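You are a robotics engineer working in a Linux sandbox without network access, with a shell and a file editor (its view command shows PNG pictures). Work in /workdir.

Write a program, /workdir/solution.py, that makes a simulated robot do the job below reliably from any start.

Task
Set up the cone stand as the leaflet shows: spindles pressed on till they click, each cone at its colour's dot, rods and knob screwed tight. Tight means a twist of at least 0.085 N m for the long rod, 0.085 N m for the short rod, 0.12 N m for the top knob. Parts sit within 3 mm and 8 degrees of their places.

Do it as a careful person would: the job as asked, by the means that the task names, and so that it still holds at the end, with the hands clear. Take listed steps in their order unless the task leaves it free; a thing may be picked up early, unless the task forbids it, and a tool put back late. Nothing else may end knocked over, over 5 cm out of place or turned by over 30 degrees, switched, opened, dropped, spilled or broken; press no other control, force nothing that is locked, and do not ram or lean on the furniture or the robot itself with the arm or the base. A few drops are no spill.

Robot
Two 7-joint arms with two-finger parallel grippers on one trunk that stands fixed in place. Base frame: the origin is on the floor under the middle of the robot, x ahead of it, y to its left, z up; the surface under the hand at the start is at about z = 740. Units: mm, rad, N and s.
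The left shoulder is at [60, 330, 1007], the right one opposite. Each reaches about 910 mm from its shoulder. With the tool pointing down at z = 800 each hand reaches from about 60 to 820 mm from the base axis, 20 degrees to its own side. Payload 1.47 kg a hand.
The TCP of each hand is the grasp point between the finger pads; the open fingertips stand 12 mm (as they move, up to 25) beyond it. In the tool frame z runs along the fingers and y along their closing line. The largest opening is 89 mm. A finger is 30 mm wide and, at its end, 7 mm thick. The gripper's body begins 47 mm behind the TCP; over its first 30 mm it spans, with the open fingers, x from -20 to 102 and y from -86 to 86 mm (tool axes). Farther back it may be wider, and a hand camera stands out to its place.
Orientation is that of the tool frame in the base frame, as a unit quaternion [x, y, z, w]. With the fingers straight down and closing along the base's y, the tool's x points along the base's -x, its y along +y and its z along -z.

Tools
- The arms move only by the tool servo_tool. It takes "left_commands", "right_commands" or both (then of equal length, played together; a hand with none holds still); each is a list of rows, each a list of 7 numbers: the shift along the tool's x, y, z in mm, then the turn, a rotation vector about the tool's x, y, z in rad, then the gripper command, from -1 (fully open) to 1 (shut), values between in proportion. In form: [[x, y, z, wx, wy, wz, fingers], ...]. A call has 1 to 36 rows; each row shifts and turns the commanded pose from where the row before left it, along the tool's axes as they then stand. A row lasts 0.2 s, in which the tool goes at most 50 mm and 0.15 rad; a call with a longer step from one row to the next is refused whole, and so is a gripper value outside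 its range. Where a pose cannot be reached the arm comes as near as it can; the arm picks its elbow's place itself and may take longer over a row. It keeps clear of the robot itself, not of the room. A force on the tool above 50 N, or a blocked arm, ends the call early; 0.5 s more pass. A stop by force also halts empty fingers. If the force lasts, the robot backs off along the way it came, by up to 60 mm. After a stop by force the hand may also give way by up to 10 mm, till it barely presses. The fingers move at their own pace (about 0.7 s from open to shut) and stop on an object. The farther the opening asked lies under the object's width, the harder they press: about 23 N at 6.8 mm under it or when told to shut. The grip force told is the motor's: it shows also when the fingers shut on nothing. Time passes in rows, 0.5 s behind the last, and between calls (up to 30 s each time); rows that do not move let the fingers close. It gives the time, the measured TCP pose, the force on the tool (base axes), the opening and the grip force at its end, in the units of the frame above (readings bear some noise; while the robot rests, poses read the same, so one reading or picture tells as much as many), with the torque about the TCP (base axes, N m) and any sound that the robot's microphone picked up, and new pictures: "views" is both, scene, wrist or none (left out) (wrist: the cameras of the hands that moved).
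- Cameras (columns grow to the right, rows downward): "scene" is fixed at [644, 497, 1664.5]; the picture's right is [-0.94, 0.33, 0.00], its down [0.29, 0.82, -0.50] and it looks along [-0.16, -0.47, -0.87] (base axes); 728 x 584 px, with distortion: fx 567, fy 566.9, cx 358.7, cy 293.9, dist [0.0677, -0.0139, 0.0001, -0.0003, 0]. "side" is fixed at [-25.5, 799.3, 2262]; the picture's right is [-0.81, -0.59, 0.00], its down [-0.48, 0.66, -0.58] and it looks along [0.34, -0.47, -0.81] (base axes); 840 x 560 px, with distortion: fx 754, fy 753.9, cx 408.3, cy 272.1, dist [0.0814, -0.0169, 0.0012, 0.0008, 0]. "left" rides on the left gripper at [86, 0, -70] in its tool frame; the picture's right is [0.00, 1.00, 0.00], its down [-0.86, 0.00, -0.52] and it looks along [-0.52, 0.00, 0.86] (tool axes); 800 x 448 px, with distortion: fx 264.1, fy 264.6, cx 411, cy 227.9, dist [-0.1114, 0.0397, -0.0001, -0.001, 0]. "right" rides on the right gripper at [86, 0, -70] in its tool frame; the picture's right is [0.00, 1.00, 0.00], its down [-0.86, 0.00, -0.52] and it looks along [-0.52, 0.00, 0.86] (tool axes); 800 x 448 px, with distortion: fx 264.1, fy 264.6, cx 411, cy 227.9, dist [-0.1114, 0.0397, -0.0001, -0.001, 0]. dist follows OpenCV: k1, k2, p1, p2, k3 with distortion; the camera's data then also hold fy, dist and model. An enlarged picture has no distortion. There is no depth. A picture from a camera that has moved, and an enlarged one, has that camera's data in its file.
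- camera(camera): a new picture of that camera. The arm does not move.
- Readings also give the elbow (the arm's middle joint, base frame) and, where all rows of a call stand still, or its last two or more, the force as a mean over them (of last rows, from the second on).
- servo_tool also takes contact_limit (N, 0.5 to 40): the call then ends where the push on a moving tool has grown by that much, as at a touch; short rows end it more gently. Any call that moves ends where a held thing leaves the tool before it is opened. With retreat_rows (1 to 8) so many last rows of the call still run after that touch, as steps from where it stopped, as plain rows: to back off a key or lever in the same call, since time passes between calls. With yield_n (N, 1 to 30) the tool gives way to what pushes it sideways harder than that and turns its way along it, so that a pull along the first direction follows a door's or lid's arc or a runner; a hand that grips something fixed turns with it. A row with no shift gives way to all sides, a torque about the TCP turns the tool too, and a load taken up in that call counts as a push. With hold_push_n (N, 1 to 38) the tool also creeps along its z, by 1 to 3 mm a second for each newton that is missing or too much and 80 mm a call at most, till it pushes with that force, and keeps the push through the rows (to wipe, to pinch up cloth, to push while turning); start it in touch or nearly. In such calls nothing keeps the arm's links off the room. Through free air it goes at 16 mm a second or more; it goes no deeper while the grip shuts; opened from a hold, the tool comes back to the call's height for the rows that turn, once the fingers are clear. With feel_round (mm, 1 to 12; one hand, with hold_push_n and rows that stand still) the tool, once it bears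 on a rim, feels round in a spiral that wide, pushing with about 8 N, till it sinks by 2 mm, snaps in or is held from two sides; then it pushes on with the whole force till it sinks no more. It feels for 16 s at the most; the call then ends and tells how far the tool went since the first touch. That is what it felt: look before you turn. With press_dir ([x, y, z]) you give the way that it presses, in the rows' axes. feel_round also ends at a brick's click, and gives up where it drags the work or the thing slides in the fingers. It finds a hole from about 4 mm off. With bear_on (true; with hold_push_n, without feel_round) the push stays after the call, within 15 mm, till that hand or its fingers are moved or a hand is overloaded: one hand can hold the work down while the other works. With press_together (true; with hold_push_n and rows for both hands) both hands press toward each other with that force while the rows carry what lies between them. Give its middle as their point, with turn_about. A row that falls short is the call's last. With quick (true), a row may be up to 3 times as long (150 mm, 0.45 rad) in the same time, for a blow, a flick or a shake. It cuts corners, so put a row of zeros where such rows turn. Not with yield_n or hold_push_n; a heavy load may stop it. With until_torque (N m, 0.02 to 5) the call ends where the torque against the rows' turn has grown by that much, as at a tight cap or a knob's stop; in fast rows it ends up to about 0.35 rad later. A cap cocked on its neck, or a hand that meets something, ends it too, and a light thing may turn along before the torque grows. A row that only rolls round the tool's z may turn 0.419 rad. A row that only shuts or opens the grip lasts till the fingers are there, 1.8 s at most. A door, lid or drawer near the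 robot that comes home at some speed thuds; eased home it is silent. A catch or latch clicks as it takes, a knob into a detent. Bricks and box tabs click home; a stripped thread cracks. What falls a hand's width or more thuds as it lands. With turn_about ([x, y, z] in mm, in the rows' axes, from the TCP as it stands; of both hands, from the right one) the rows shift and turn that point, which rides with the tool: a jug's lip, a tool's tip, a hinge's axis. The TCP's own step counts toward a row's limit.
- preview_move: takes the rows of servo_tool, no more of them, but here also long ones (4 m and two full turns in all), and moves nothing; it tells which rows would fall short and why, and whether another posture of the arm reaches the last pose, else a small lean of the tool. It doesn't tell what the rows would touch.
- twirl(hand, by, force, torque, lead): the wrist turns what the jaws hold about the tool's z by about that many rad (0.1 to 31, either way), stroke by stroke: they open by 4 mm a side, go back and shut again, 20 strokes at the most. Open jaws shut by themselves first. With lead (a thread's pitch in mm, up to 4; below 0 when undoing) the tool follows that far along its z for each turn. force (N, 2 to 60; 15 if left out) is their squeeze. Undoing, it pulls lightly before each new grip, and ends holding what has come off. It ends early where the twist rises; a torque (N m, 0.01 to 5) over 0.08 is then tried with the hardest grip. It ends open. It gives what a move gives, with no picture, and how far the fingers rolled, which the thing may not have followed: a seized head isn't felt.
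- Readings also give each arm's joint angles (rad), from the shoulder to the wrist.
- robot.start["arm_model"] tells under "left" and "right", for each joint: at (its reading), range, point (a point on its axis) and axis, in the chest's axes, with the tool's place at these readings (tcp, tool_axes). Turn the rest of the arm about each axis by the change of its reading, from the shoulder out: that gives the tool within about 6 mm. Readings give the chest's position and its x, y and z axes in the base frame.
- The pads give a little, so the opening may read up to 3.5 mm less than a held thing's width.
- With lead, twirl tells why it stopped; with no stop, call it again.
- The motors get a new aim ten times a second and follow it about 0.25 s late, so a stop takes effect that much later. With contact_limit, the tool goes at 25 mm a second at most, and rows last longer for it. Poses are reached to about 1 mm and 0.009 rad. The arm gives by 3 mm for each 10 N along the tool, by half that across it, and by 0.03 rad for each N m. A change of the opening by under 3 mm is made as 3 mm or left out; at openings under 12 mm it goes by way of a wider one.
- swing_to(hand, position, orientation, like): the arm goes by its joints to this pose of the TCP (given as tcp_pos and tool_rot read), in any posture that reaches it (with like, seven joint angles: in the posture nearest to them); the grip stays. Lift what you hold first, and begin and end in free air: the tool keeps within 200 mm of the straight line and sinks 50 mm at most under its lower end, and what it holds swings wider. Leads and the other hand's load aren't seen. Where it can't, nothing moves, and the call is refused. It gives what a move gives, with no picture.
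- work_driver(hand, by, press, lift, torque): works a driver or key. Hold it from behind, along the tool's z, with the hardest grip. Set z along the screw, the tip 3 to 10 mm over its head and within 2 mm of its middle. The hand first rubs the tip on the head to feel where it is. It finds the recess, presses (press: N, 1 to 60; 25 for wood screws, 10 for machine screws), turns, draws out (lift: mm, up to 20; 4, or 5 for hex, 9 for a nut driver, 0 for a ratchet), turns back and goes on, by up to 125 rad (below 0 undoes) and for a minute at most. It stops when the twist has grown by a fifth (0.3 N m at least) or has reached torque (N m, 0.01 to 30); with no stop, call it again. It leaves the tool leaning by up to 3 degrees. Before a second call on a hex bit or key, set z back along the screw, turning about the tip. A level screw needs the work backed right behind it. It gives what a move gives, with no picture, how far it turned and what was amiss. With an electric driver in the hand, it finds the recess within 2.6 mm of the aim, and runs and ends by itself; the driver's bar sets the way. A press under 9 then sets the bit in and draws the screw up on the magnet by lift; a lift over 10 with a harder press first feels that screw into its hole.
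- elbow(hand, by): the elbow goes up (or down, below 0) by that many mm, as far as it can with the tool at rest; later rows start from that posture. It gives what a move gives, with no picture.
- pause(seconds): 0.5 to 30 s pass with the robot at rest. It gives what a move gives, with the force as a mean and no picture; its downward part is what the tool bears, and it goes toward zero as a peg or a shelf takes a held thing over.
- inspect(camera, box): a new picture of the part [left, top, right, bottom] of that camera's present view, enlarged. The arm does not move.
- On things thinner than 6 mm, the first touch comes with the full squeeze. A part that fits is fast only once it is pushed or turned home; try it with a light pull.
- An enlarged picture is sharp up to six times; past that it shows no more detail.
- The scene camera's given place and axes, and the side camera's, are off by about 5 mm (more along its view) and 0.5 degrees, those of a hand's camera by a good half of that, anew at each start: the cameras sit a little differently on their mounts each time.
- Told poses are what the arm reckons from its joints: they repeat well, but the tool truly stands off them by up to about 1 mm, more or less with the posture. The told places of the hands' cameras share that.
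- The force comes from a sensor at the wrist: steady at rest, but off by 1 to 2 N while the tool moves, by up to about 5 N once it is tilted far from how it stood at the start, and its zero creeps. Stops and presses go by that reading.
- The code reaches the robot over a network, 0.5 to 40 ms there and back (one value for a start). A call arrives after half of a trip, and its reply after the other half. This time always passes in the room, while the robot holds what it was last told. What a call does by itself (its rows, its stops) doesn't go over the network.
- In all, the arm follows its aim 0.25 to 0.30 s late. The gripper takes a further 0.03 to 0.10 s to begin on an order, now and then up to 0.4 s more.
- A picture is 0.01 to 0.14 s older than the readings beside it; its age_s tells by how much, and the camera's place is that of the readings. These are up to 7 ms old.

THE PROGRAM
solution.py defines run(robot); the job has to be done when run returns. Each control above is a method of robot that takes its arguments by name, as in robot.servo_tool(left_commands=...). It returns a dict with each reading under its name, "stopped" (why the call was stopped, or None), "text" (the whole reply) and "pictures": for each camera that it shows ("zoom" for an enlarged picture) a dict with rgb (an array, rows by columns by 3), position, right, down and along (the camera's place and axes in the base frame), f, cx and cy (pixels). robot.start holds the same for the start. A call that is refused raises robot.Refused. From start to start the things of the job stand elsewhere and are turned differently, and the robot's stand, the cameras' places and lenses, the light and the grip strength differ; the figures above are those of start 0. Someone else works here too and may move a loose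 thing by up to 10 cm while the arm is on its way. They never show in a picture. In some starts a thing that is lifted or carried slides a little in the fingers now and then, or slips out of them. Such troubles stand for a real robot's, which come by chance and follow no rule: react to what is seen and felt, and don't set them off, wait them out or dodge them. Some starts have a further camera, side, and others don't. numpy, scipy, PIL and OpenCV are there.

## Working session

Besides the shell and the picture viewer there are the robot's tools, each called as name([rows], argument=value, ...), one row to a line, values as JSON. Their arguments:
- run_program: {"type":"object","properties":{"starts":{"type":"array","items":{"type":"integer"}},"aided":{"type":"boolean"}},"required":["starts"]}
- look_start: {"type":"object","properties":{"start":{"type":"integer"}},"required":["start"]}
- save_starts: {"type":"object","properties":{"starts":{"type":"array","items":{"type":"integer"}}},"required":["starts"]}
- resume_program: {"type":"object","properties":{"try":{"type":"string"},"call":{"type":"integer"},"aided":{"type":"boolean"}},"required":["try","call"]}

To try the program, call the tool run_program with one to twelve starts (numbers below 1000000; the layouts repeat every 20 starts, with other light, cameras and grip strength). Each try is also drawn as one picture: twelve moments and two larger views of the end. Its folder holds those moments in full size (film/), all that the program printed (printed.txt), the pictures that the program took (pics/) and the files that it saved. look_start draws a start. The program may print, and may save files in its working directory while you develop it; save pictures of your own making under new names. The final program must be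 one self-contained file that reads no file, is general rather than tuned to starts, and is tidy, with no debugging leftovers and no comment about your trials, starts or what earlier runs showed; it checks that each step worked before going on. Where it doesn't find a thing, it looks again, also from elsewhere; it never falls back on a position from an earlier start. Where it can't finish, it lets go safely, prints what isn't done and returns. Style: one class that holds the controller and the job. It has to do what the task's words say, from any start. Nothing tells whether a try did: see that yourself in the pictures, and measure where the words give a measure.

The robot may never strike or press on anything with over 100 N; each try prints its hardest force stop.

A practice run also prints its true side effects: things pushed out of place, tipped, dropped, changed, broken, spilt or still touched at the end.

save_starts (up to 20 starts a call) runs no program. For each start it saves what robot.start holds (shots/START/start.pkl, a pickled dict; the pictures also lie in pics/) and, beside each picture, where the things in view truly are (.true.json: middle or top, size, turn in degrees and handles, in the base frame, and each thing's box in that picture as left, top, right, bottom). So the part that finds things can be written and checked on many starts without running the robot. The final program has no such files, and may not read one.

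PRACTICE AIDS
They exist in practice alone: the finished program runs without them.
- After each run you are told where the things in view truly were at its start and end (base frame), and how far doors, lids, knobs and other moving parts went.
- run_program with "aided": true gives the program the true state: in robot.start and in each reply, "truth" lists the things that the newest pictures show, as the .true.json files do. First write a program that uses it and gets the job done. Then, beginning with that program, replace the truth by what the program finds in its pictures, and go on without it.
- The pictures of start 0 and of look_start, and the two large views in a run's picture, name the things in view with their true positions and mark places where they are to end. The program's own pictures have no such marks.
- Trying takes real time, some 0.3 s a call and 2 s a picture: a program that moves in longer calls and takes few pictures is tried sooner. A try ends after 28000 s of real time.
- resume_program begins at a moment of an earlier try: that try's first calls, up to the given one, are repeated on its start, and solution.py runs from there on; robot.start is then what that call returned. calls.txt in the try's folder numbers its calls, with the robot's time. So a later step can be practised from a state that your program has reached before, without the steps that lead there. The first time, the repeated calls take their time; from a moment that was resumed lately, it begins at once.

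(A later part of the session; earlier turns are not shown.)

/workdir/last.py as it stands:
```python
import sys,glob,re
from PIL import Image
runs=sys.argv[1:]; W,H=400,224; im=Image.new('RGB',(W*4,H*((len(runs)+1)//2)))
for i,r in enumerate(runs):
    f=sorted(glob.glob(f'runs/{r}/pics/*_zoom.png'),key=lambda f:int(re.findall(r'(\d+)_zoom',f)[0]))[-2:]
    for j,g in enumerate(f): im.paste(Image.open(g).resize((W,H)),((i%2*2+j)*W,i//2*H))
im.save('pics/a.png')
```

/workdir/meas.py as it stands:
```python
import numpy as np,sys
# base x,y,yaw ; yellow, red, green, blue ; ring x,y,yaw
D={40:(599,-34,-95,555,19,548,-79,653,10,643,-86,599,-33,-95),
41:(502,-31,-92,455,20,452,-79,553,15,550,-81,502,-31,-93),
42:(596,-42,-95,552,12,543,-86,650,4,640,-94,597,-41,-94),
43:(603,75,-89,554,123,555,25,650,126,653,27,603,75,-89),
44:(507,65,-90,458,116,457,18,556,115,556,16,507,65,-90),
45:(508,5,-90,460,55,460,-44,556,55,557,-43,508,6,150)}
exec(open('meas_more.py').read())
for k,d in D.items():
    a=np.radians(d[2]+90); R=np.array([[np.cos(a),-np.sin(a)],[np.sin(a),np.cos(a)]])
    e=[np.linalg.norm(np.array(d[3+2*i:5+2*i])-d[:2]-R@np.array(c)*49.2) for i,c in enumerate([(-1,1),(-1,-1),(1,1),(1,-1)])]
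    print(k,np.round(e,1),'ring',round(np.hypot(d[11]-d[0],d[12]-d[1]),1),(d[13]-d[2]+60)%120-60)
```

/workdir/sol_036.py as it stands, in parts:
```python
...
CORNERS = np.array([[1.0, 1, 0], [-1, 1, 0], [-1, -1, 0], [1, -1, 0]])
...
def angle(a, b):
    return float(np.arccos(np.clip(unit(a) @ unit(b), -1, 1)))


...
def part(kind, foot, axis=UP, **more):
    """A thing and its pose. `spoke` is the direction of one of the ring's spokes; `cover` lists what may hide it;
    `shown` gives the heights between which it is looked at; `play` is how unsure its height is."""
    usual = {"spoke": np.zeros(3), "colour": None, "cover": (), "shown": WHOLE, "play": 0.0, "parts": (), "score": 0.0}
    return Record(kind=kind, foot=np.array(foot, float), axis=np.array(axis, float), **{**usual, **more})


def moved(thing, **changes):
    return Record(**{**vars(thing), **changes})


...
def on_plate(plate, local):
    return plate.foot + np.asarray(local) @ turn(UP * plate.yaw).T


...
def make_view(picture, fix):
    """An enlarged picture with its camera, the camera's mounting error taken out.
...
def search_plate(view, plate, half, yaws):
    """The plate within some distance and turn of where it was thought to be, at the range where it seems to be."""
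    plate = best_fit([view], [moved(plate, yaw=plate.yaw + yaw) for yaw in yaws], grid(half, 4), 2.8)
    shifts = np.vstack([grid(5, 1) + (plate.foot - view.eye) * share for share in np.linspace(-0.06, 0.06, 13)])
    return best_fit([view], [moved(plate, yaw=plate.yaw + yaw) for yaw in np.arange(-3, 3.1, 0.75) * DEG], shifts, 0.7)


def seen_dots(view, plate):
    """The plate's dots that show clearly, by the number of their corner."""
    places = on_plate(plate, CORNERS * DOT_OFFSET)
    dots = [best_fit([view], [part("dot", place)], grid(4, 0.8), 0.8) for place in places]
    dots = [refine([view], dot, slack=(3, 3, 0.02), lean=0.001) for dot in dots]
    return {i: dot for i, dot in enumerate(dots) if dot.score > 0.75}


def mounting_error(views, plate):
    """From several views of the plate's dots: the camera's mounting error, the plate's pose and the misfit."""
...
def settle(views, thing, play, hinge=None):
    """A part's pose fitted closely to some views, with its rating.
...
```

View /workdir/pics/a.png

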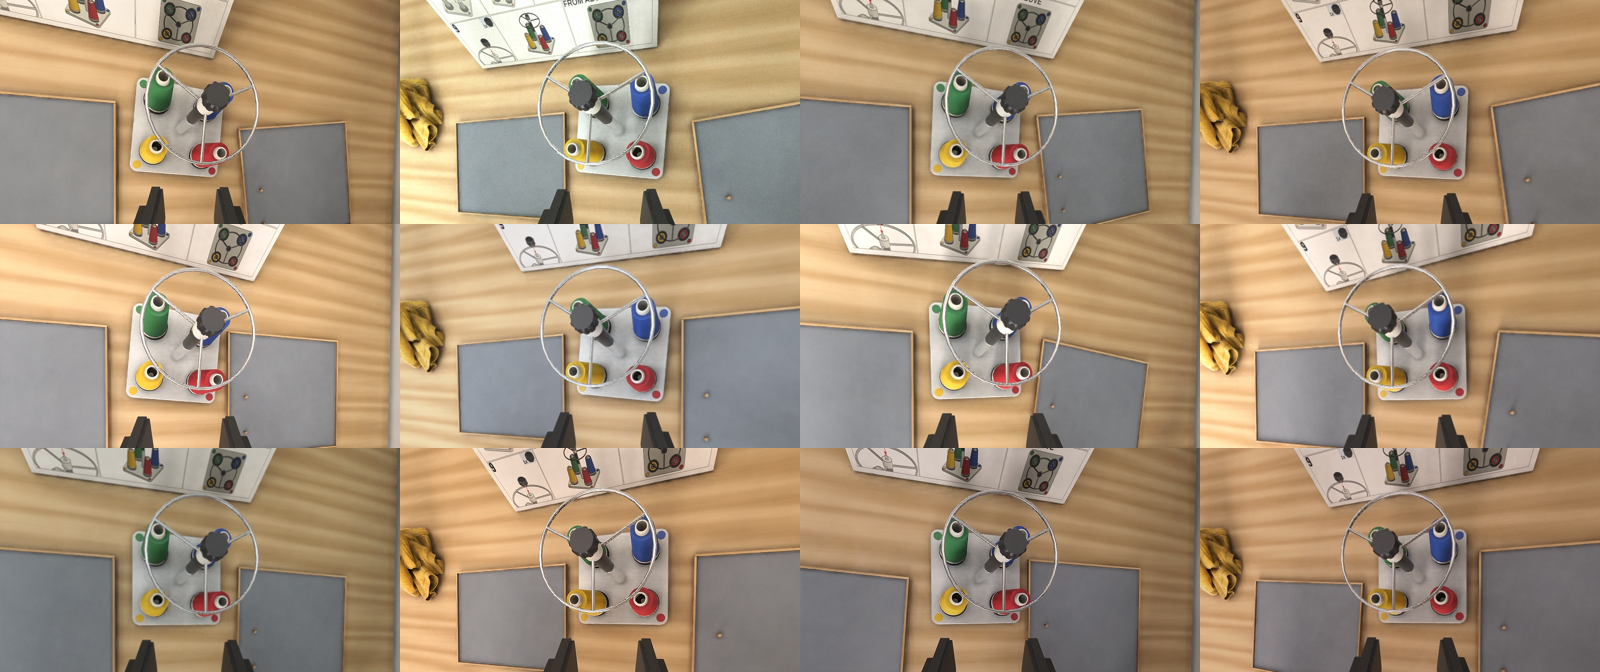

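run_program(starts=[46,47,48,49,50,51,52], aided=false)

```text
start 46: the program ran to its end; ended at 1690 s after 1260 calls; force stops 0; side effects: none; picture: runs/037_start46/film.png
truly, at the start (base frame, mm): cone stand base middle [606.0, -35.0, 752.0], turned -87.0 degrees; cone pad middle [455.0, 362.0, 750.0], turned -90.0 degrees; cone holder middle [535.0, 362.0, 763.0], turned -90.0 degrees; yellow thread cone middle [700.0, -362.0, 787.0], turned -101.0 degrees; cone pad middle [455.0, 284.0, 750.0], turned -90.0 degrees; cone holder middle [534.0, 261.0, 763.0], turned 42.0 degrees; red thread cone middle [601.0, -199.0, 793.0], turned -89.0 degrees; cone pad middle [455.0, 206.0, 750.0], turned -90.0 degrees; cone holder middle [535.0, 206.0, 763.0], turned -90.0 degrees; green thread cone middle [606.0, -432.0, 793.0], turned -89.0 degrees; cone pad middle [455.0, 128.0, 750.0], turned -90.0 degrees; cone holder middle [535.0, 128.0, 763.0], turned -90.0 degrees; blue thread cone middle [697.0, -273.0, 787.0], turned -51.0 degrees; thread guide ring middle [447.0, -397.0, 755.0], turned -39.0 degrees; cone spindle middle [574.0, 370.0, 752.0], turned 30.0 degrees; cone spindle middle [590.0, 309.0, 752.0], turned -84.0 degrees
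truly, at the end (base frame, mm): cone stand base middle [606.0, -35.0, 752.0], turned -87.0 degrees; cone pad middle [554.0, 11.0, 758.0], turned 160.0 degrees; cone holder middle [652.0, 17.0, 783.0], turned -121.0 degrees; yellow thread cone middle [555.0, 12.0, 810.0], turned -111.0 degrees; cone pad middle [652.0, 17.0, 758.0], turned -120.0 degrees; cone holder middle [555.0, 12.0, 783.0], turned 17.0 degrees; red thread cone middle [562.0, -86.0, 810.0], turned 130.0 degrees; cone pad middle [658.0, -80.0, 758.0], turned -80.0 degrees; cone holder middle [560.0, -86.0, 783.0], turned -80.0 degrees; green thread cone middle [652.0, 18.0, 810.0], turned -148.0 degrees; cone pad middle [560.0, -86.0, 758.0], turned -150.0 degrees; cone holder middle [658.0, -80.0, 783.0], turned -111.0 degrees; blue thread cone middle [659.0, -80.0, 810.0], turned 19.0 degrees; thread guide ring middle [607.0, -35.0, 920.0], turned 33.0 degrees; cone spindle middle [555.0, 11.0, 783.0], turned 132.0 degrees; cone spindle middle [658.0, -81.0, 783.0], turned 97.0 degrees
Trouble: the cone slid in the fingers.
Trouble: the cone slipped out of the fingers.
The cone stand is set up.

start 47: the program ran to its end; ended at 1424 s after 1023 calls; force stops 0; side effects: none; picture: runs/037_start47/film.png
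truly, at the start (base frame, mm): cone stand base middle [607.0, -135.0, 752.0], turned -90.0 degrees; cone pad middle [450.0, 272.0, 750.0], turned -93.0 degrees; cone holder middle [530.0, 268.0, 763.0], turned -93.0 degrees; yellow thread cone middle [730.0, -431.0, 787.0], turned -12.0 degrees; cone pad middle [447.0, 194.0, 750.0], turned -93.0 degrees; cone holder middle [691.0, 224.0, 757.0], turned -24.0 degrees; red thread cone middle [706.0, -300.0, 787.0], turned 178.0 degrees; cone pad middle [443.0, 116.0, 750.0], turned -93.0 degrees; cone holder middle [697.0, 157.0, 757.0], turned -166.0 degrees; green thread cone middle [612.0, -530.0, 793.0], turned -90.0 degrees; cone pad middle [439.0, 38.0, 750.0], turned -93.0 degrees; cone holder middle [519.0, 34.0, 763.0], turned -93.0 degrees; blue thread cone middle [621.0, -350.0, 793.0], turned -10.0 degrees; thread guide ring middle [467.0, -482.0, 755.0], turned -90.0 degrees; cone spindle middle [600.0, 265.0, 775.0], turned -93.0 degrees; cone spindle middle [577.0, 209.0, 752.0], turned 111.0 degrees
truly, at the end (base frame, mm): cone stand base middle [606.0, -135.0, 752.0], turned -90.0 degrees; cone pad middle [557.0, -86.0, 758.0], turned -44.0 degrees; cone holder middle [557.0, -86.0, 783.0], turned -114.0 degrees; yellow thread cone middle [557.0, -86.0, 810.0], turned -13.0 degrees; cone pad middle [655.0, -185.0, 758.0], turned -83.0 degrees; cone holder middle [655.0, -87.0, 783.0], turned -46.0 degrees; red thread cone middle [557.0, -184.0, 810.0], turned -173.0 degrees; cone pad middle [654.0, -86.0, 758.0], turned -74.0 degrees; cone holder middle [557.0, -184.0, 783.0], turned 164.0 degrees; green thread cone middle [654.0, -87.0, 810.0], turned -171.0 degrees; cone pad middle [556.0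, -184.0, 758.0], turned 168.0 degrees; cone holder middle [655.0, -184.0, 783.0], turned -123.0 degrees; blue thread cone middle [655.0, -183.0, 810.0], turned 89.0 degrees; thread guide ring middle [606.0, -136.0, 920.0], turned -90.0 degrees; cone spindle middle [557.0, -184.0, 783.0], turned -92.0 degrees; cone spindle middle [655.0, -86.0, 783.0], turned 121.0 degrees
The cone stand is set up.

start 48: the program ran to its end; ended at 1502 s after 1120 calls; force stops 0; side effects: none; picture: runs/037_start48/film.png
truly, at the start (base frame, mm): cone stand base middle [596.0, -135.0, 752.0], turned -89.0 degrees; cone pad middle [444.0, 278.0, 750.0], turned -96.0 degrees; cone holder middle [551.0, 259.0, 763.0], turned 102.0 degrees; yellow thread cone middle [618.0, -463.0, 793.0], turned -83.0 degrees; cone pad middle [436.0, 200.0, 750.0], turned -96.0 degrees; cone holder middle [694.0, 240.0, 757.0], turned -78.0 degrees; red thread cone middle [600.0, -308.0, 793.0], turned -83.0 degrees; cone pad middle [427.0, 123.0, 750.0], turned -96.0 degrees; cone holder middle [587.0, 180.0, 763.0], turned -171.0 degrees; green thread cone middle [627.0, -541.0, 793.0], turned -83.0 degrees; cone pad middle [419.0, 45.0, 750.0], turned -96.0 degrees; cone holder middle [516.0, 19.0, 763.0], turned 45.0 degrees; blue thread cone middle [609.0, -386.0, 793.0], turned -83.0 degrees; thread guide ring middle [478.0, -511.0, 755.0], turned -83.0 degrees; cone spindle middle [613.0, 260.0, 752.0], turned -161.0 degrees; cone spindle middle [514.0, 189.0, 752.0], turned 165.0 degrees
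truly, at the end (base frame, mm): cone stand base middle [596.0, -135.0, 752.0], turned -89.0 degrees; cone pad middle [545.0, -87.0, 758.0], turned 145.0 degrees; cone holder middle [546.0, -87.0, 783.0], turned 71.0 degrees; yellow thread cone middle [546.0, -87.0, 810.0], turned -84.0 degrees; cone pad middle [644.0, -85.0, 758.0], turned -77.0 degrees; cone holder middle [547.0, -185.0, 783.0], turned -119.0 degrees; red thread cone middle [548.0, -185.0, 810.0], turned -72.0 degrees; cone pad middle [645.0, -183.0, 758.0], turned -87.0 degrees; cone holder middle [644.0, -86.0, 783.0], turned 167.0 degrees; green thread cone middle [644.0, -86.0, 810.0], turned -163.0 degrees; cone pad middle [548.0, -185.0, 758.0], turned 165.0 degrees; cone holder middle [646.0, -183.0, 783.0], turned 16.0 degrees; blue thread cone middle [646.0, -183.0, 810.0], turned 26.0 degrees; thread guide ring middle [596.0, -135.0, 920.0], turned -89.0 degrees; cone spindle middle [547.0, -185.0, 783.0], turned 160.0 degrees; cone spindle middle [645.0, -184.0, 783.0], turned 87.0 degrees
The cone stand is set up.

start 49: the program ran to its end; ended at 1601 s after 1148 calls; force stops 0; side effects: none; picture: runs/037_start49/film.png
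truly, at the start (base frame, mm): cone stand base middle [507.0, 15.0, 752.0], turned -90.0 degrees; cone pad middle [355.0, 412.0, 750.0], turned -90.0 degrees; cone holder middle [435.0, 412.0, 763.0], turned -90.0 degrees; yellow thread cone middle [492.0, -311.0, 793.0], turned -85.0 degrees; cone pad middle [355.0, 334.0, 750.0], turned -90.0 degrees; cone holder middle [435.0, 334.0, 763.0], turned -90.0 degrees; red thread cone middle [597.0, -137.0, 787.0], turned -106.0 degrees; cone pad middle [355.0, 256.0, 750.0], turned -90.0 degrees; cone holder middle [602.0, 269.0, 757.0], turned -106.0 degrees; green thread cone middle [500.0, -388.0, 793.0], turned -85.0 degrees; cone pad middle [355.0, 178.0, 750.0], turned -90.0 degrees; cone holder middle [449.0, 218.0, 763.0], turned -141.0 degrees; blue thread cone middle [485.0, -233.0, 793.0], turned -85.0 degrees; thread guide ring middle [351.0, -355.0, 755.0], turned -85.0 degrees; cone spindle middle [495.0, 419.0, 752.0], turned 104.0 degrees; cone spindle middle [485.0, 372.0, 752.0], turned 157.0 degrees
truly, at the end (base frame, mm): cone stand base middle [505.0, 15.0, 752.0], turned -90.0 degrees; cone pad middle [455.0, 64.0, 758.0], turned 150.0 degrees; cone holder middle [457.0, -34.0, 783.0], turned -142.0 degrees; yellow thread cone middle [457.0, 63.0, 810.0], turned -91.0 degrees; cone pad middle [554.0, 64.0, 758.0], turned -120.0 degrees; cone holder middle [456.0, 63.0, 783.0], turned -121.0 degrees; red thread cone middle [457.0, -35.0, 810.0], turned -118.0 degrees; cone pad middle [555.0, -34.0, 758.0], turned -135.0 degrees; cone holder middle [554.0, 64.0, 783.0], turned -145.0 degrees; green thread cone middle [555.0, 64.0, 810.0], turned -175.0 degrees; cone pad middle [457.0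, -35.0, 758.0], turned -139.0 degrees; cone holder middle [555.0, -33.0, 783.0], turned -161.0 degrees; blue thread cone middle [555.0, -33.0, 810.0], turned 6.0 degrees; thread guide ring middle [506.0, 15.0, 920.0], turned -90.0 degrees; cone spindle middle [456.0, 64.0, 783.0], turned 143.0 degrees; cone spindle middle [457.0, -34.0, 783.0], turned 119.0 degrees
The cone stand is set up.

start 50: the program ran to its end; ended at 1964 s after 1440 calls; force stops 0; side effects: none; picture: runs/037_start50/film.png
truly, at the start (base frame, mm): cone stand base middle [560.0, 10.0, 752.0], turned -97.0 degrees; cone pad middle [405.0, 412.0, 750.0], turned -90.0 degrees; cone holder middle [553.0, 424.0, 763.0], turned -45.0 degrees; yellow thread cone middle [735.0, -309.0, 787.0], turned 84.0 degrees; cone pad middle [405.0, 334.0, 750.0], turned -90.0 degrees; cone holder middle [572.0, 366.0, 763.0], turned -103.0 degrees; red thread cone middle [529.0, -177.0, 793.0], turned -93.0 degrees; cone pad middle [405.0, 256.0, 750.0], turned -90.0 degrees; cone holder middle [647.0, 356.0, 757.0], turned -61.0 degrees; green thread cone middle [516.0, -411.0, 793.0], turned -93.0 degrees; cone pad middle [405.0, 178.0, 750.0], turned -90.0 degrees; cone holder middle [485.0, 178.0, 763.0], turned -90.0 degrees; blue thread cone middle [627.0, -203.0, 787.0], turned -114.0 degrees; thread guide ring middle [373.0, -356.0, 755.0], turned -93.0 degrees; cone spindle middle [691.0, 420.0, 746.0], turned 123.0 degrees; cone spindle middle [670.0, 279.0, 746.0], turned 13.0 degrees
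truly, at the end (base frame, mm): cone stand base middle [558.0, 11.0, 752.0], turned -98.0 degrees; cone pad middle [516.0, 66.0, 758.0], turned 150.0 degrees; cone holder middle [516.0, 65.0, 783.0], turned -85.0 degrees; yellow thread cone middle [517.0, 66.0, 810.0], turned 59.0 degrees; cone pad middle [614.0, 53.0, 758.0], turned -120.0 degrees; cone holder middle [503.0, -32.0, 783.0], turned -114.0 degrees; red thread cone middle [503.0, -31.0, 810.0], turned -6.0 degrees; cone pad middle [600.0, -44.0, 758.0], turned -120.0 degrees; cone holder middle [614.0, 52.0, 783.0], turned -91.0 degrees; green thread cone middle [613.0, 53.0, 810.0], turned 77.0 degrees; cone pad middle [503.0, -32.0, 758.0], turned -150.0 degrees; cone holder middle [600.0, -45.0, 783.0], turned -110.0 degrees; blue thread cone middle [600.0, -45.0, 810.0], turned -54.0 degrees; thread guide ring middle [559.0, 10.0, 920.0], turned -98.0 degrees; cone spindle middle [503.0, -32.0, 783.0], turned 107.0 degrees; cone spindle middle [613.0, 53.0, 783.0], turned 108.0 degrees
Trouble: the cone slipped out of the fingers.
Trouble: the cone slid in the fingers.
The cone stand is set up.

start 51: the program ran to its end; ended at 2113 s after 1617 calls; force stops 0; side effects: none; picture: runs/037_start51/film.png
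truly, at the start (base frame, mm): cone stand base middle [507.0, -35.0, 752.0], turned -90.0 degrees; cone pad middle [355.0, 362.0, 750.0], turned -90.0 degrees; cone holder middle [440.0, 350.0, 763.0], turned -5.0 degrees; yellow thread cone middle [477.0, -359.0, 793.0], turned -94.0 degrees; cone pad middle [355.0, 284.0, 750.0], turned -90.0 degrees; cone holder middle [589.0, 303.0, 757.0], turned -172.0 degrees; red thread cone middle [599.0, -192.0, 787.0], turned 64.0 degrees; cone pad middle [355.0, 206.0, 750.0], turned -90.0 degrees; cone holder middle [465.0, 214.0, 763.0], turned 175.0 degrees; green thread cone middle [471.0, -437.0, 793.0], turned -94.0 degrees; cone pad middle [355.0, 128.0, 750.0], turned -90.0 degrees; cone holder middle [435.0, 128.0, 763.0], turned -90.0 degrees; blue thread cone middle [483.0, -281.0, 793.0], turned -94.0 degrees; thread guide ring middle [330.0, -379.0, 755.0], turned -94.0 degrees; cone spindle middle [505.0, 362.0, 775.0], turned -90.0 degrees; cone spindle middle [497.0, 255.0, 752.0], turned -36.0 degrees
truly, at the end (base frame, mm): cone stand base middle [507.0, -34.0, 752.0], turned -90.0 degrees; cone pad middle [458.0, 15.0, 758.0], turned 140.0 degrees; cone holder middle [458.0, 15.0, 783.0], turned -47.0 degrees; yellow thread cone middle [458.0, 15.0, 810.0], turned 64.0 degrees; cone pad middle [556.0, 15.0, 758.0], turned -120.0 degrees; cone holder middle [556.0, -83.0, 783.0], turned 148.0 degrees; red thread cone middle [458.0, -82.0, 810.0], turned 64.0 degrees; cone pad middle [555.0, -83.0, 758.0], turned -60.0 degrees; cone holder middle [457.0, -83.0, 783.0], turned 157.0 degrees; green thread cone middle [556.0, 15.0, 810.0], turned -103.0 degrees; cone pad middle [458.0, -84.0,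 758.0], turned -150.0 degrees; cone holder middle [556.0, 15.0, 783.0], turned -108.0 degrees; blue thread cone middle [555.0, -83.0, 810.0], turned -5.0 degrees; thread guide ring middle [507.0, -35.0, 920.0], turned -89.0 degrees; cone spindle middle [556.0, -84.0, 783.0], turned -130.0 degrees; cone spindle middle [458.0, -83.0, 783.0], turned 109.0 degrees
Trouble: the spindle slipped out of the fingers.
Trouble: the holder slipped out of the fingers.
Trouble: the cone slid in the fingers.
Trouble: the cone slipped out of the fingers.
The cone stand is set up.

start 52: the program ran to its end; ended at 1494 s after 1060 calls; force stops 0; side effects: none; picture: runs/037_start52/film.png
truly, at the start (base frame, mm): cone stand base middle [659.0, -87.0, 752.0], turned -93.0 degrees; cone pad middle [494.0, 309.0, 750.0], turned -88.0 degrees; cone holder middle [574.0, 312.0, 763.0], turned -88.0 degrees; yellow thread cone middle [797.0, -404.0, 787.0], turned 168.0 degrees; cone pad middle [497.0, 231.0, 750.0], turned -88.0 degrees; cone holder middle [743.0, 264.0, 757.0], turned 70.0 degrees; red thread cone middle [629.0, -251.0, 793.0], turned 36.0 degrees; cone pad middle [499.0, 153.0, 750.0], turned -88.0 degrees; cone holder middle [568.0, 264.0, 763.0], turned 95.0 degrees; green thread cone middle [656.0, -497.0, 793.0], turned -92.0 degrees; cone pad middle [501.0, 75.0, 750.0], turned -88.0 degrees; cone holder middle [604.0, 88.0, 763.0], turned 46.0 degrees; blue thread cone middle [728.0, -313.0, 787.0], turned 133.0 degrees; thread guide ring middle [513.0, -445.0, 755.0], turned -92.0 degrees; cone spindle middle [644.0, 314.0, 775.0], turned -88.0 degrees; cone spindle middle [741.0, 178.0, 746.0], turned -19.0 degrees
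truly, at the end (base frame, mm): cone stand base middle [657.0, -87.0, 752.0], turned -94.0 degrees; cone pad middle [611.0, -35.0, 758.0], turned -29.0 degrees; cone holder middle [611.0, -35.0, 783.0], turned -118.0 degrees; yellow thread cone middle [612.0, -34.0, 810.0], turned -162.0 degrees; cone pad middle [709.0, -41.0, 758.0], turned -68.0 degrees; cone holder middle [709.0, -41.0, 783.0], turned 50.0 degrees; red thread cone middle [606.0, -132.0, 810.0], turned 36.0 degrees; cone pad middle [702.0, -139.0, 758.0], turned -67.0 degrees; cone holder middle [605.0, -133.0, 783.0], turned -2.0 degrees; green thread cone middle [710.0, -40.0, 810.0], turned -172.0 degrees; cone pad middle [606.0, -133.0, 758.0], turned -178.0 degrees; cone holder middle [702.0, -139.0, 783.0], turned 26.0 degrees; blue thread cone middle [702.0, -139.0, 810.0], turned -127.0 degrees; thread guide ring middle [657.0, -87.0, 920.0], turned -92.0 degrees; cone spindle middle [709.0, -41.0, 783.0], turned -103.0 degrees; cone spindle middle [703.0, -139.0, 783.0], turned 99.0 degrees
The cone stand is set up.
```

```bash
cd /workdir; cat > meas_more.py <<'E'
D={46:(606,-35,-87,555,12,562,-86,652,18,659,-80,607,-35,33),
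47:(606,-135,-90,557,-86,557,-184,654,-87,655,-183,606,-136,-90),
48:(596,-135,-89,546,-87,548,-185,644,-86,646,-183,596,-135,-89),
49:(505,15,-90,457,63,457,-35,555,64,555,-33,506,15,-90),
50:(558,11,-98,517,66,503,-31,613,53,600,-45,559,10,-98),
51:(507,-34,-90,458,15,458,-82,556,15,555,-83,507,-35,-89),
52:(657,-87,-94,612,-34,606,-132,710,-40,702,-139,657,-87,-92)}
E
python3 meas.py; python3 last.py 037_start{46,47,48,49,50,51,52}
```

```text
46 [0.8 2.7 1.4 2. ] ring 1.0 0
47 [0.3 0.3 1.7 1.2] ring 1.0 0
48 [0.3 0.3 1.1 0.3] ring 0.0 0
49 [1.7 1.4 0.8 1.4] ring 1.0 0
50 [1.  0.6 0.6 0.4] ring 1.4 0
51 [0.3 1.2 0.3 1.2] ring 1.0 1
52 [0.8 1.6 1.4 0.8] ring 0.0 2
```

View /workdir/pics/a.png

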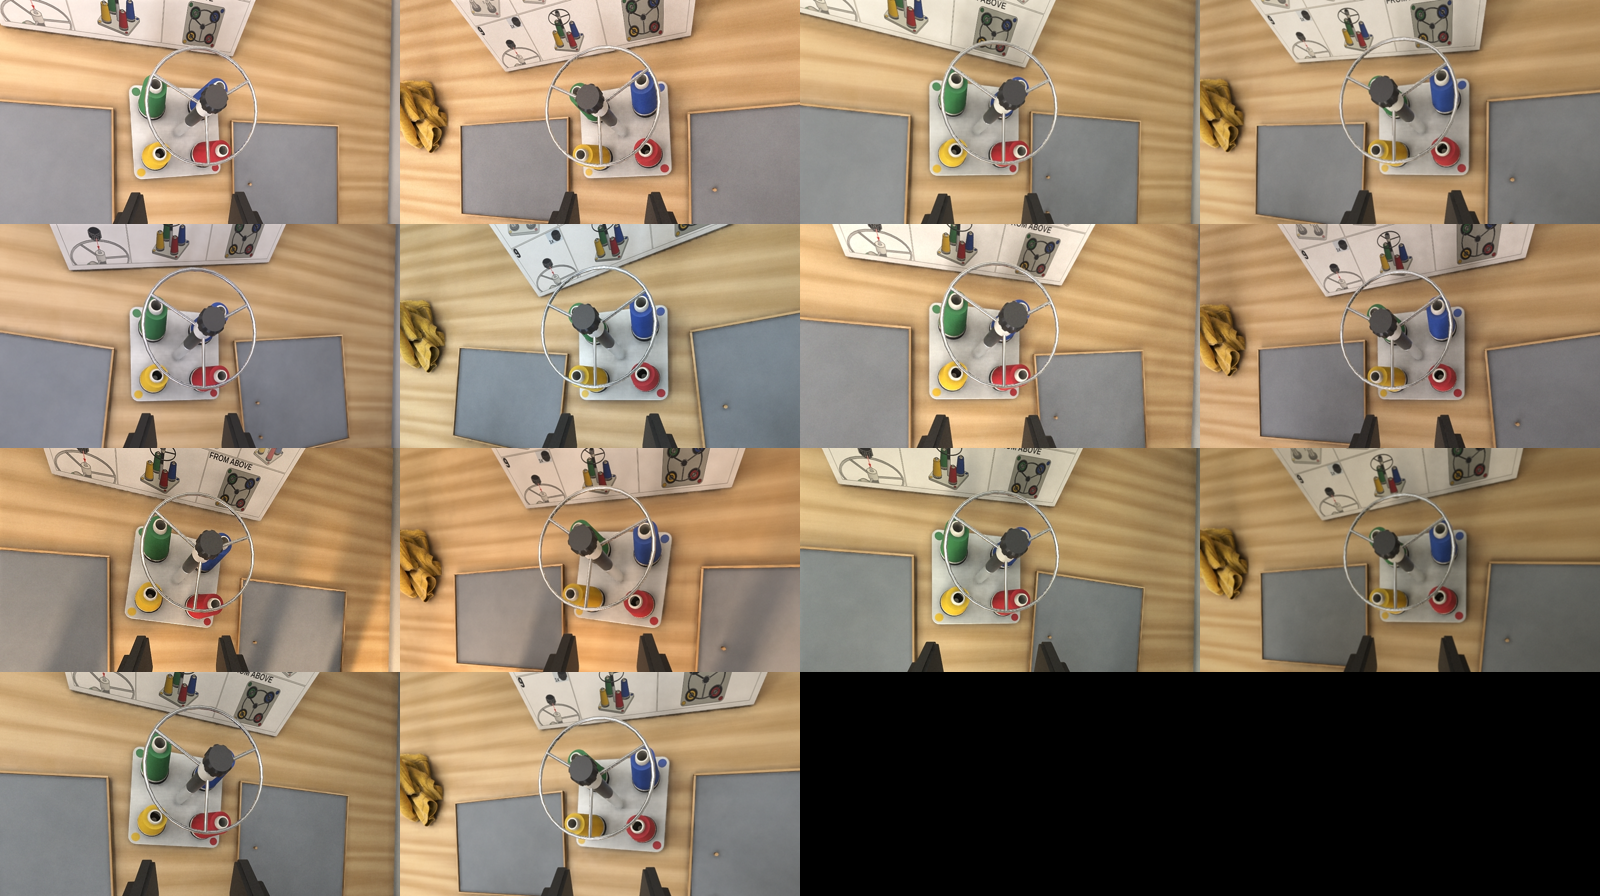

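```bash
cd /workdir; ls runs/037_start46/pics | grep png | sort -n | tr '\n' ' '; grep -c inspect runs/037_start46/calls.txt; grep inspect runs/037_start46/calls.txt | cut -d' ' -f1 | tr '\n' ' '; cat runs/037_start46/pics/$(ls runs/037_start46/pics | grep zoom.json | sort -n | tail -1); cat end.py
```

```text
000_left.png 000_right.png 000_scene.png 000_side.png 011_zoom.png 017_zoom.png 021_zoom.png 024_zoom.png 029_zoom.png 033_zoom.png 037_zoom.png 048_zoom.png 052_zoom.png 055_zoom.png 060_zoom.png 064_zoom.png 068_zoom.png 079_zoom.png 084_zoom.png 087_zoom.png 092_zoom.png 095_zoom.png 100_zoom.png 103_zoom.png 108_zoom.png 117_zoom.png 122_zoom.png 125_zoom.png 130_zoom.png 133_zoom.png 138_zoom.png 141_zoom.png 146_zoom.png 158_zoom.png 160_zoom.png 182_zoom.png 184_zoom.png 202_zoom.png 203_zoom.png 237_zoom.png 239_zoom.png 259_zoom.png 261_zoom.png 279_zoom.png 280_zoom.png 315_zoom.png 317_zoom.png 335_zoom.png 337_zoom.png 354_zoom.png 355_zoom.png 386_zoom.png 388_zoom.png 408_zoom.png 410_zoom.png 427_zoom.png 428_zoom.png 454_zoom.png 466_zoom.png 467_zoom.png 476_zoom.png 487_zoom.png 500_zoom.png 501_zoom.png 508_zoom.png 523_zoom.png 533_zoom.png 534_zoom.png 544_zoom.png 554_zoom.png 566_zoom.png 567_zoom.png 576_zoom.png 591_zoom.png 602_zoom.png 603_zoom.png 610_zoom.png 621_zoom.png 633_zoom.png 634_zoom.png 642_zoom.png 648_zoom.png 659_zoom.png 660_zoom.png 668_zoom.png 676_zoom.png 687_zoom.png 688_zoom.png 697_zoom.png 706_zoom.png 716_zoom.png 717_zoom.png 796_zoom.png 806_zoom.png 807_zoom.png 886_zoom.png 897_zoom.png 898_zoom.png 910_zoom.png 916_zoom.png 932_zoom.png 933_zoom.png 945_zoom.png 952_zoom.png 962_zoom.png 967_zoom.png 970_zoom.png 973_zoom.png 982_zoom.png 986_zoom.png 989_zoom.png 993_zoom.png 996_zoom.png 1000_zoom.png 1003_zoom.png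 1007_zoom.png 1011_zoom.png 1014_zoom.png 1018_zoom.png 1023_zoom.png 1027_zoom.png 1036_zoom.png 1040_zoom.png 1043_zoom.png 1047_zoom.png 1050_zoom.png 1054_zoom.png 1057_zoom.png 1061_zoom.png 1065_zoom.png 1068_zoom.png 1072_zoom.png 1077_zoom.png 1081_zoom.png 1091_zoom.png 1093_zoom.png 1112_zoom.png 1114_zoom.png 1130_zoom.png 1131_zoom.png 1144_zoom.png 1155_zoom.png 1169_zoom.png 1170_zoom.png 1182_zoom.png 1189_zoom.png 1202_zoom.png 1203_zoom.png 1210_zoom.png 1216_zoom.png 1227_zoom.png 1228_zoom.png 1305_zoom.png 1314_zoom.png 1323_zoom.png 151
9 14 17 20 24 27 31 40 43 46 50 53 57 66 70 73 77 80 84 87 91 99 103 106 110 113 117 120 124 134 136 156 158 174 175 206 208 227 229 245 246 279 281 298 300 316 317 346 348 367 369 385 386 411 423 424 432 443 455 456 463 477 487 488 497 507 518 519 528 542 553 554 561 571 583 584 592 597 608 609 617 625 635 636 645 654 663 664 740 750 751 827 838 839 851 857 872 873 885 892 902 906 909 912 921 925 928 932 935 939 942 946 950 953 957 962 966 974 978 981 985 988 992 995 999 1003 1006 1010 1015 1019 1028 1030 1049 1051 1067 1068 1080 1091 1105 1106 1118 1125 1137 1138 1145 1151 1162 1163 1238 1247 1256 {"position": [537.4, -102.1, 1113.1], "right": [0.0005, -0.9675, -0.2531], "down": [-0.9998, -0.0049, 0.0169], "along": [-0.0177, 0.253, -0.9673], "f": 363.4, "cx": 418.9, "cy": 337.7, "age_s": 0.117}"""end.py runs... : true end state from the logged views (aided runs)"""
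import sys,glob,pickle,numpy as np
for run in sys.argv[1:]:
    T={}
    for f in sorted(glob.glob(f'/workdir/runs/{run}/v/[0-9]*.pkl'))[-9:]:
        for e in pickle.load(open(f,'rb'))[6] or []: T[e['name'] if 'thread' in e['name'] or 'base' in e['name'] else None]=e
    b=T.get('cone stand base')
    if not b: continue
    yaw=np.radians((b['yaw']+45)%90-45) if 'yaw' in b else print(b); c,s=np.cos(yaw),np.sin(yaw); out=[]
    for n,e in T.items():
        if n and 'thread' in n:
            d=np.array(e['centre'])-b['centre']; l=np.array([c*d[0]+s*d[1],-s*d[0]+c*d[1]])
            out.append(f"{n.split()[0] if 'ring' not in n else 'ring'} {np.linalg.norm(abs(l)-(0 if 'ring' in n else 49.2)):.1f}/{d[2]:.0f}/{e['tilt']}"+(f" yaw {(e['yaw']-b['yaw']+60)%120-60:.0f}" if 'ring' in n else ''))
    print(run,*out,sep='  ')
```

```bash
cd /workdir; cat > fine.py <<'E'
"""fine.py runs...: cone offsets from the plate's dots, in the closing pictures"""
import sys,glob,re,json,numpy as np
from PIL import Image
import sol_036 as S
def load(f):
    d=json.load(open(f[:-3]+'json')); d['rgb']=np.array(Image.open(f).convert('RGB')); return d
def view(p,fix):
    v=S.make_view(p,fix); v.white=np.full(3,220.); return v
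for run in sys.argv[1:]:
    F=sorted(glob.glob(f'runs/{run}/pics/*_zoom.png'),key=lambda f:int(re.findall(r'(\d+)_zoom',f)[0]))
    v=view(load(F[0]),np.zeros(6)); p0=S.part('plate',[560,0,754],yaw=0.)
    p=S.search_plate(v,p0,260,np.arange(-45,45,5)*S.DEG); ray=p.foot-v.eye; p=S.moved(p,foot=p.foot+ray/ray[2]*(754-p.foot[2]))
    fl,p,e1=S.mounting_error([view(load(f),np.zeros(6)) for f in F[1:7]],p)
    fr,p,e2=S.mounting_error([view(load(f),np.zeros(6)) for f in F[7:13]],p)
    res=[]
    for f,fix in zip(F[-3:],(fr,fl,fr)):
        v=view(load(f),fix); q=S.search_plate(v,p,8,np.array([-2,0,2])*S.DEG); q=S.moved(q,foot=np.r_[(q.foot+(q.foot-v.eye)/(q.foot-v.eye)[2]*(p.foot[2]-q.foot[2]))[:2],p.foot[2]])
        dots=S.seen_dots(v,q)
        if len(dots)<2: res.append(np.full((4,2),np.nan)); continue
        A=S.CORNERS[list(dots),:2]*S.DOT_OFFSET; B=np.array([d.foot[:2] for d in dots.values()])
        a=(A-A.mean(0))@[1,1j]; b=(B-B.mean(0))@[1,1j]; yaw=np.angle((b*a.conj()).sum()); c=B.mean(0)@[1,1j]-np.exp(1j*yaw)*(A.mean(0)@[1,1j])
        q=S.moved(q,foot=np.array([c.real,c.imag,p.foot[2]]),yaw=yaw); r=[]
        for k in S.CORNERS:
            t=S.part('cone',S.on_plate(q,k*S.STUD_OFFSET+9*S.UP),cover=[S.part('knob',q.foot+175.8*S.UP),S.part('short rod',q.foot+95*S.UP),S.part('long rod',q.foot)]); s=S.settle([v],t,0)
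            r.append((s.foot-t.foot)[:2] if s.score>0.6 else [np.nan]*2)
        res.append(r)
    res=np.array(res); m=np.nanmean(res,0)
    print(run,'G Y R B',np.linalg.norm(m,axis=1).round(1),m.round(1).tolist(),'spread',np.nanmax(abs(res-m)).round(1),'n',np.isfinite(res[...,0]).sum(0),flush=True)
E
export OMP_NUM_THREADS=1; python3 fine.py 036_start4{0..5} > o0.txt 2>&1 & python3 fine.py 037_start{46..52} > o1.txt 2>&1; wait; cat o0.txt o1.txt | grep -v Warn | cut -c1-170
```

```text
036_start40 G Y R B [1.2 0.9 1.3 1.7] [[1.0, -0.6], [0.1, 0.9], [1.2, -0.4], [-1.5, 0.9]] spread 0.9 n [2 3 3 2]
036_start41 G Y R B [1.  0.6 1.  1.2] [[-0.1, -1.0], [-0.1, 0.6], [0.4, -0.9], [-0.8, 0.9]] spread 0.7 n [1 3 3 2]
036_start42 G Y R B [0.9 0.9 0.2 0.8] [[0.7, 0.6], [0.3, 0.8], [-0.1, 0.2], [-0.0, 0.8]] spread 0.3 n [2 3 3 2]
036_start43 G Y R B [0.3 1.  0.4 0.9] [[-0.1, 0.3], [1.0, -0.1], [-0.4, -0.1], [-0.1, -0.9]] spread 0.2 n [1 3 3 2]
036_start44 G Y R B [0.8 1.6 1.2 0.7] [[0.1, 0.8], [0.2, 1.6], [-0.5, 1.1], [0.6, -0.3]] spread 0.1 n [1 2 2 1]
036_start45 G Y R B [0.5 1.5 1.1 0.7] [[0.5, 0.1], [1.2, 1.0], [1.1, -0.0], [-0.1, 0.7]] spread 0.4 n [1 3 3 2]
037_start46 G Y R B [0.9 0.9 0.8 1.4] [[-0.0, 0.9], [0.8, 0.6], [0.4, 0.7], [0.7, 1.1]] spread 1.9 n [1 3 3 2]
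037_start47 G Y R B [0.7 0.4 0.4 1.4] [[0.1, -0.7], [0.3, -0.2], [0.3, -0.2], [0.6, 1.3]] spread 0.4 n [1 2 2 1]
037_start48 G Y R B [0.4 0.6 0.5 1. ] [[-0.3, -0.2], [0.6, -0.2], [0.4, -0.2], [0.9, 0.3]] spread 0.5 n [2 3 3 2]
037_start49 G Y R B [1.4 0.6 1.  1. ] [[1.4, -0.5], [0.4, -0.5], [-0.3, -0.9], [0.5, 0.9]] spread 1.5 n [2 3 3 2]
037_start50 G Y R B [0.7 1.2 0.2 1.1] [[-0.7, -0.1], [-0.2, 1.2], [-0.1, 0.2], [-0.8, -0.6]] spread 1.2 n [3 3 3 2]
037_start51 G Y R B [0.7 0.6 1.1 1.1] [[0.1, 0.7], [0.6, 0.1], [0.8, 0.8], [-1.1, -0.0]] spread 0.4 n [2 3 3 2]
037_start52 G Y R B [1.1 1.5 1.  1.2] [[0.6, 0.9], [0.5, 1.4], [0.8, 0.7], [-1.0, 0.6]] spread 0.3 n [2 3 3 2]
```

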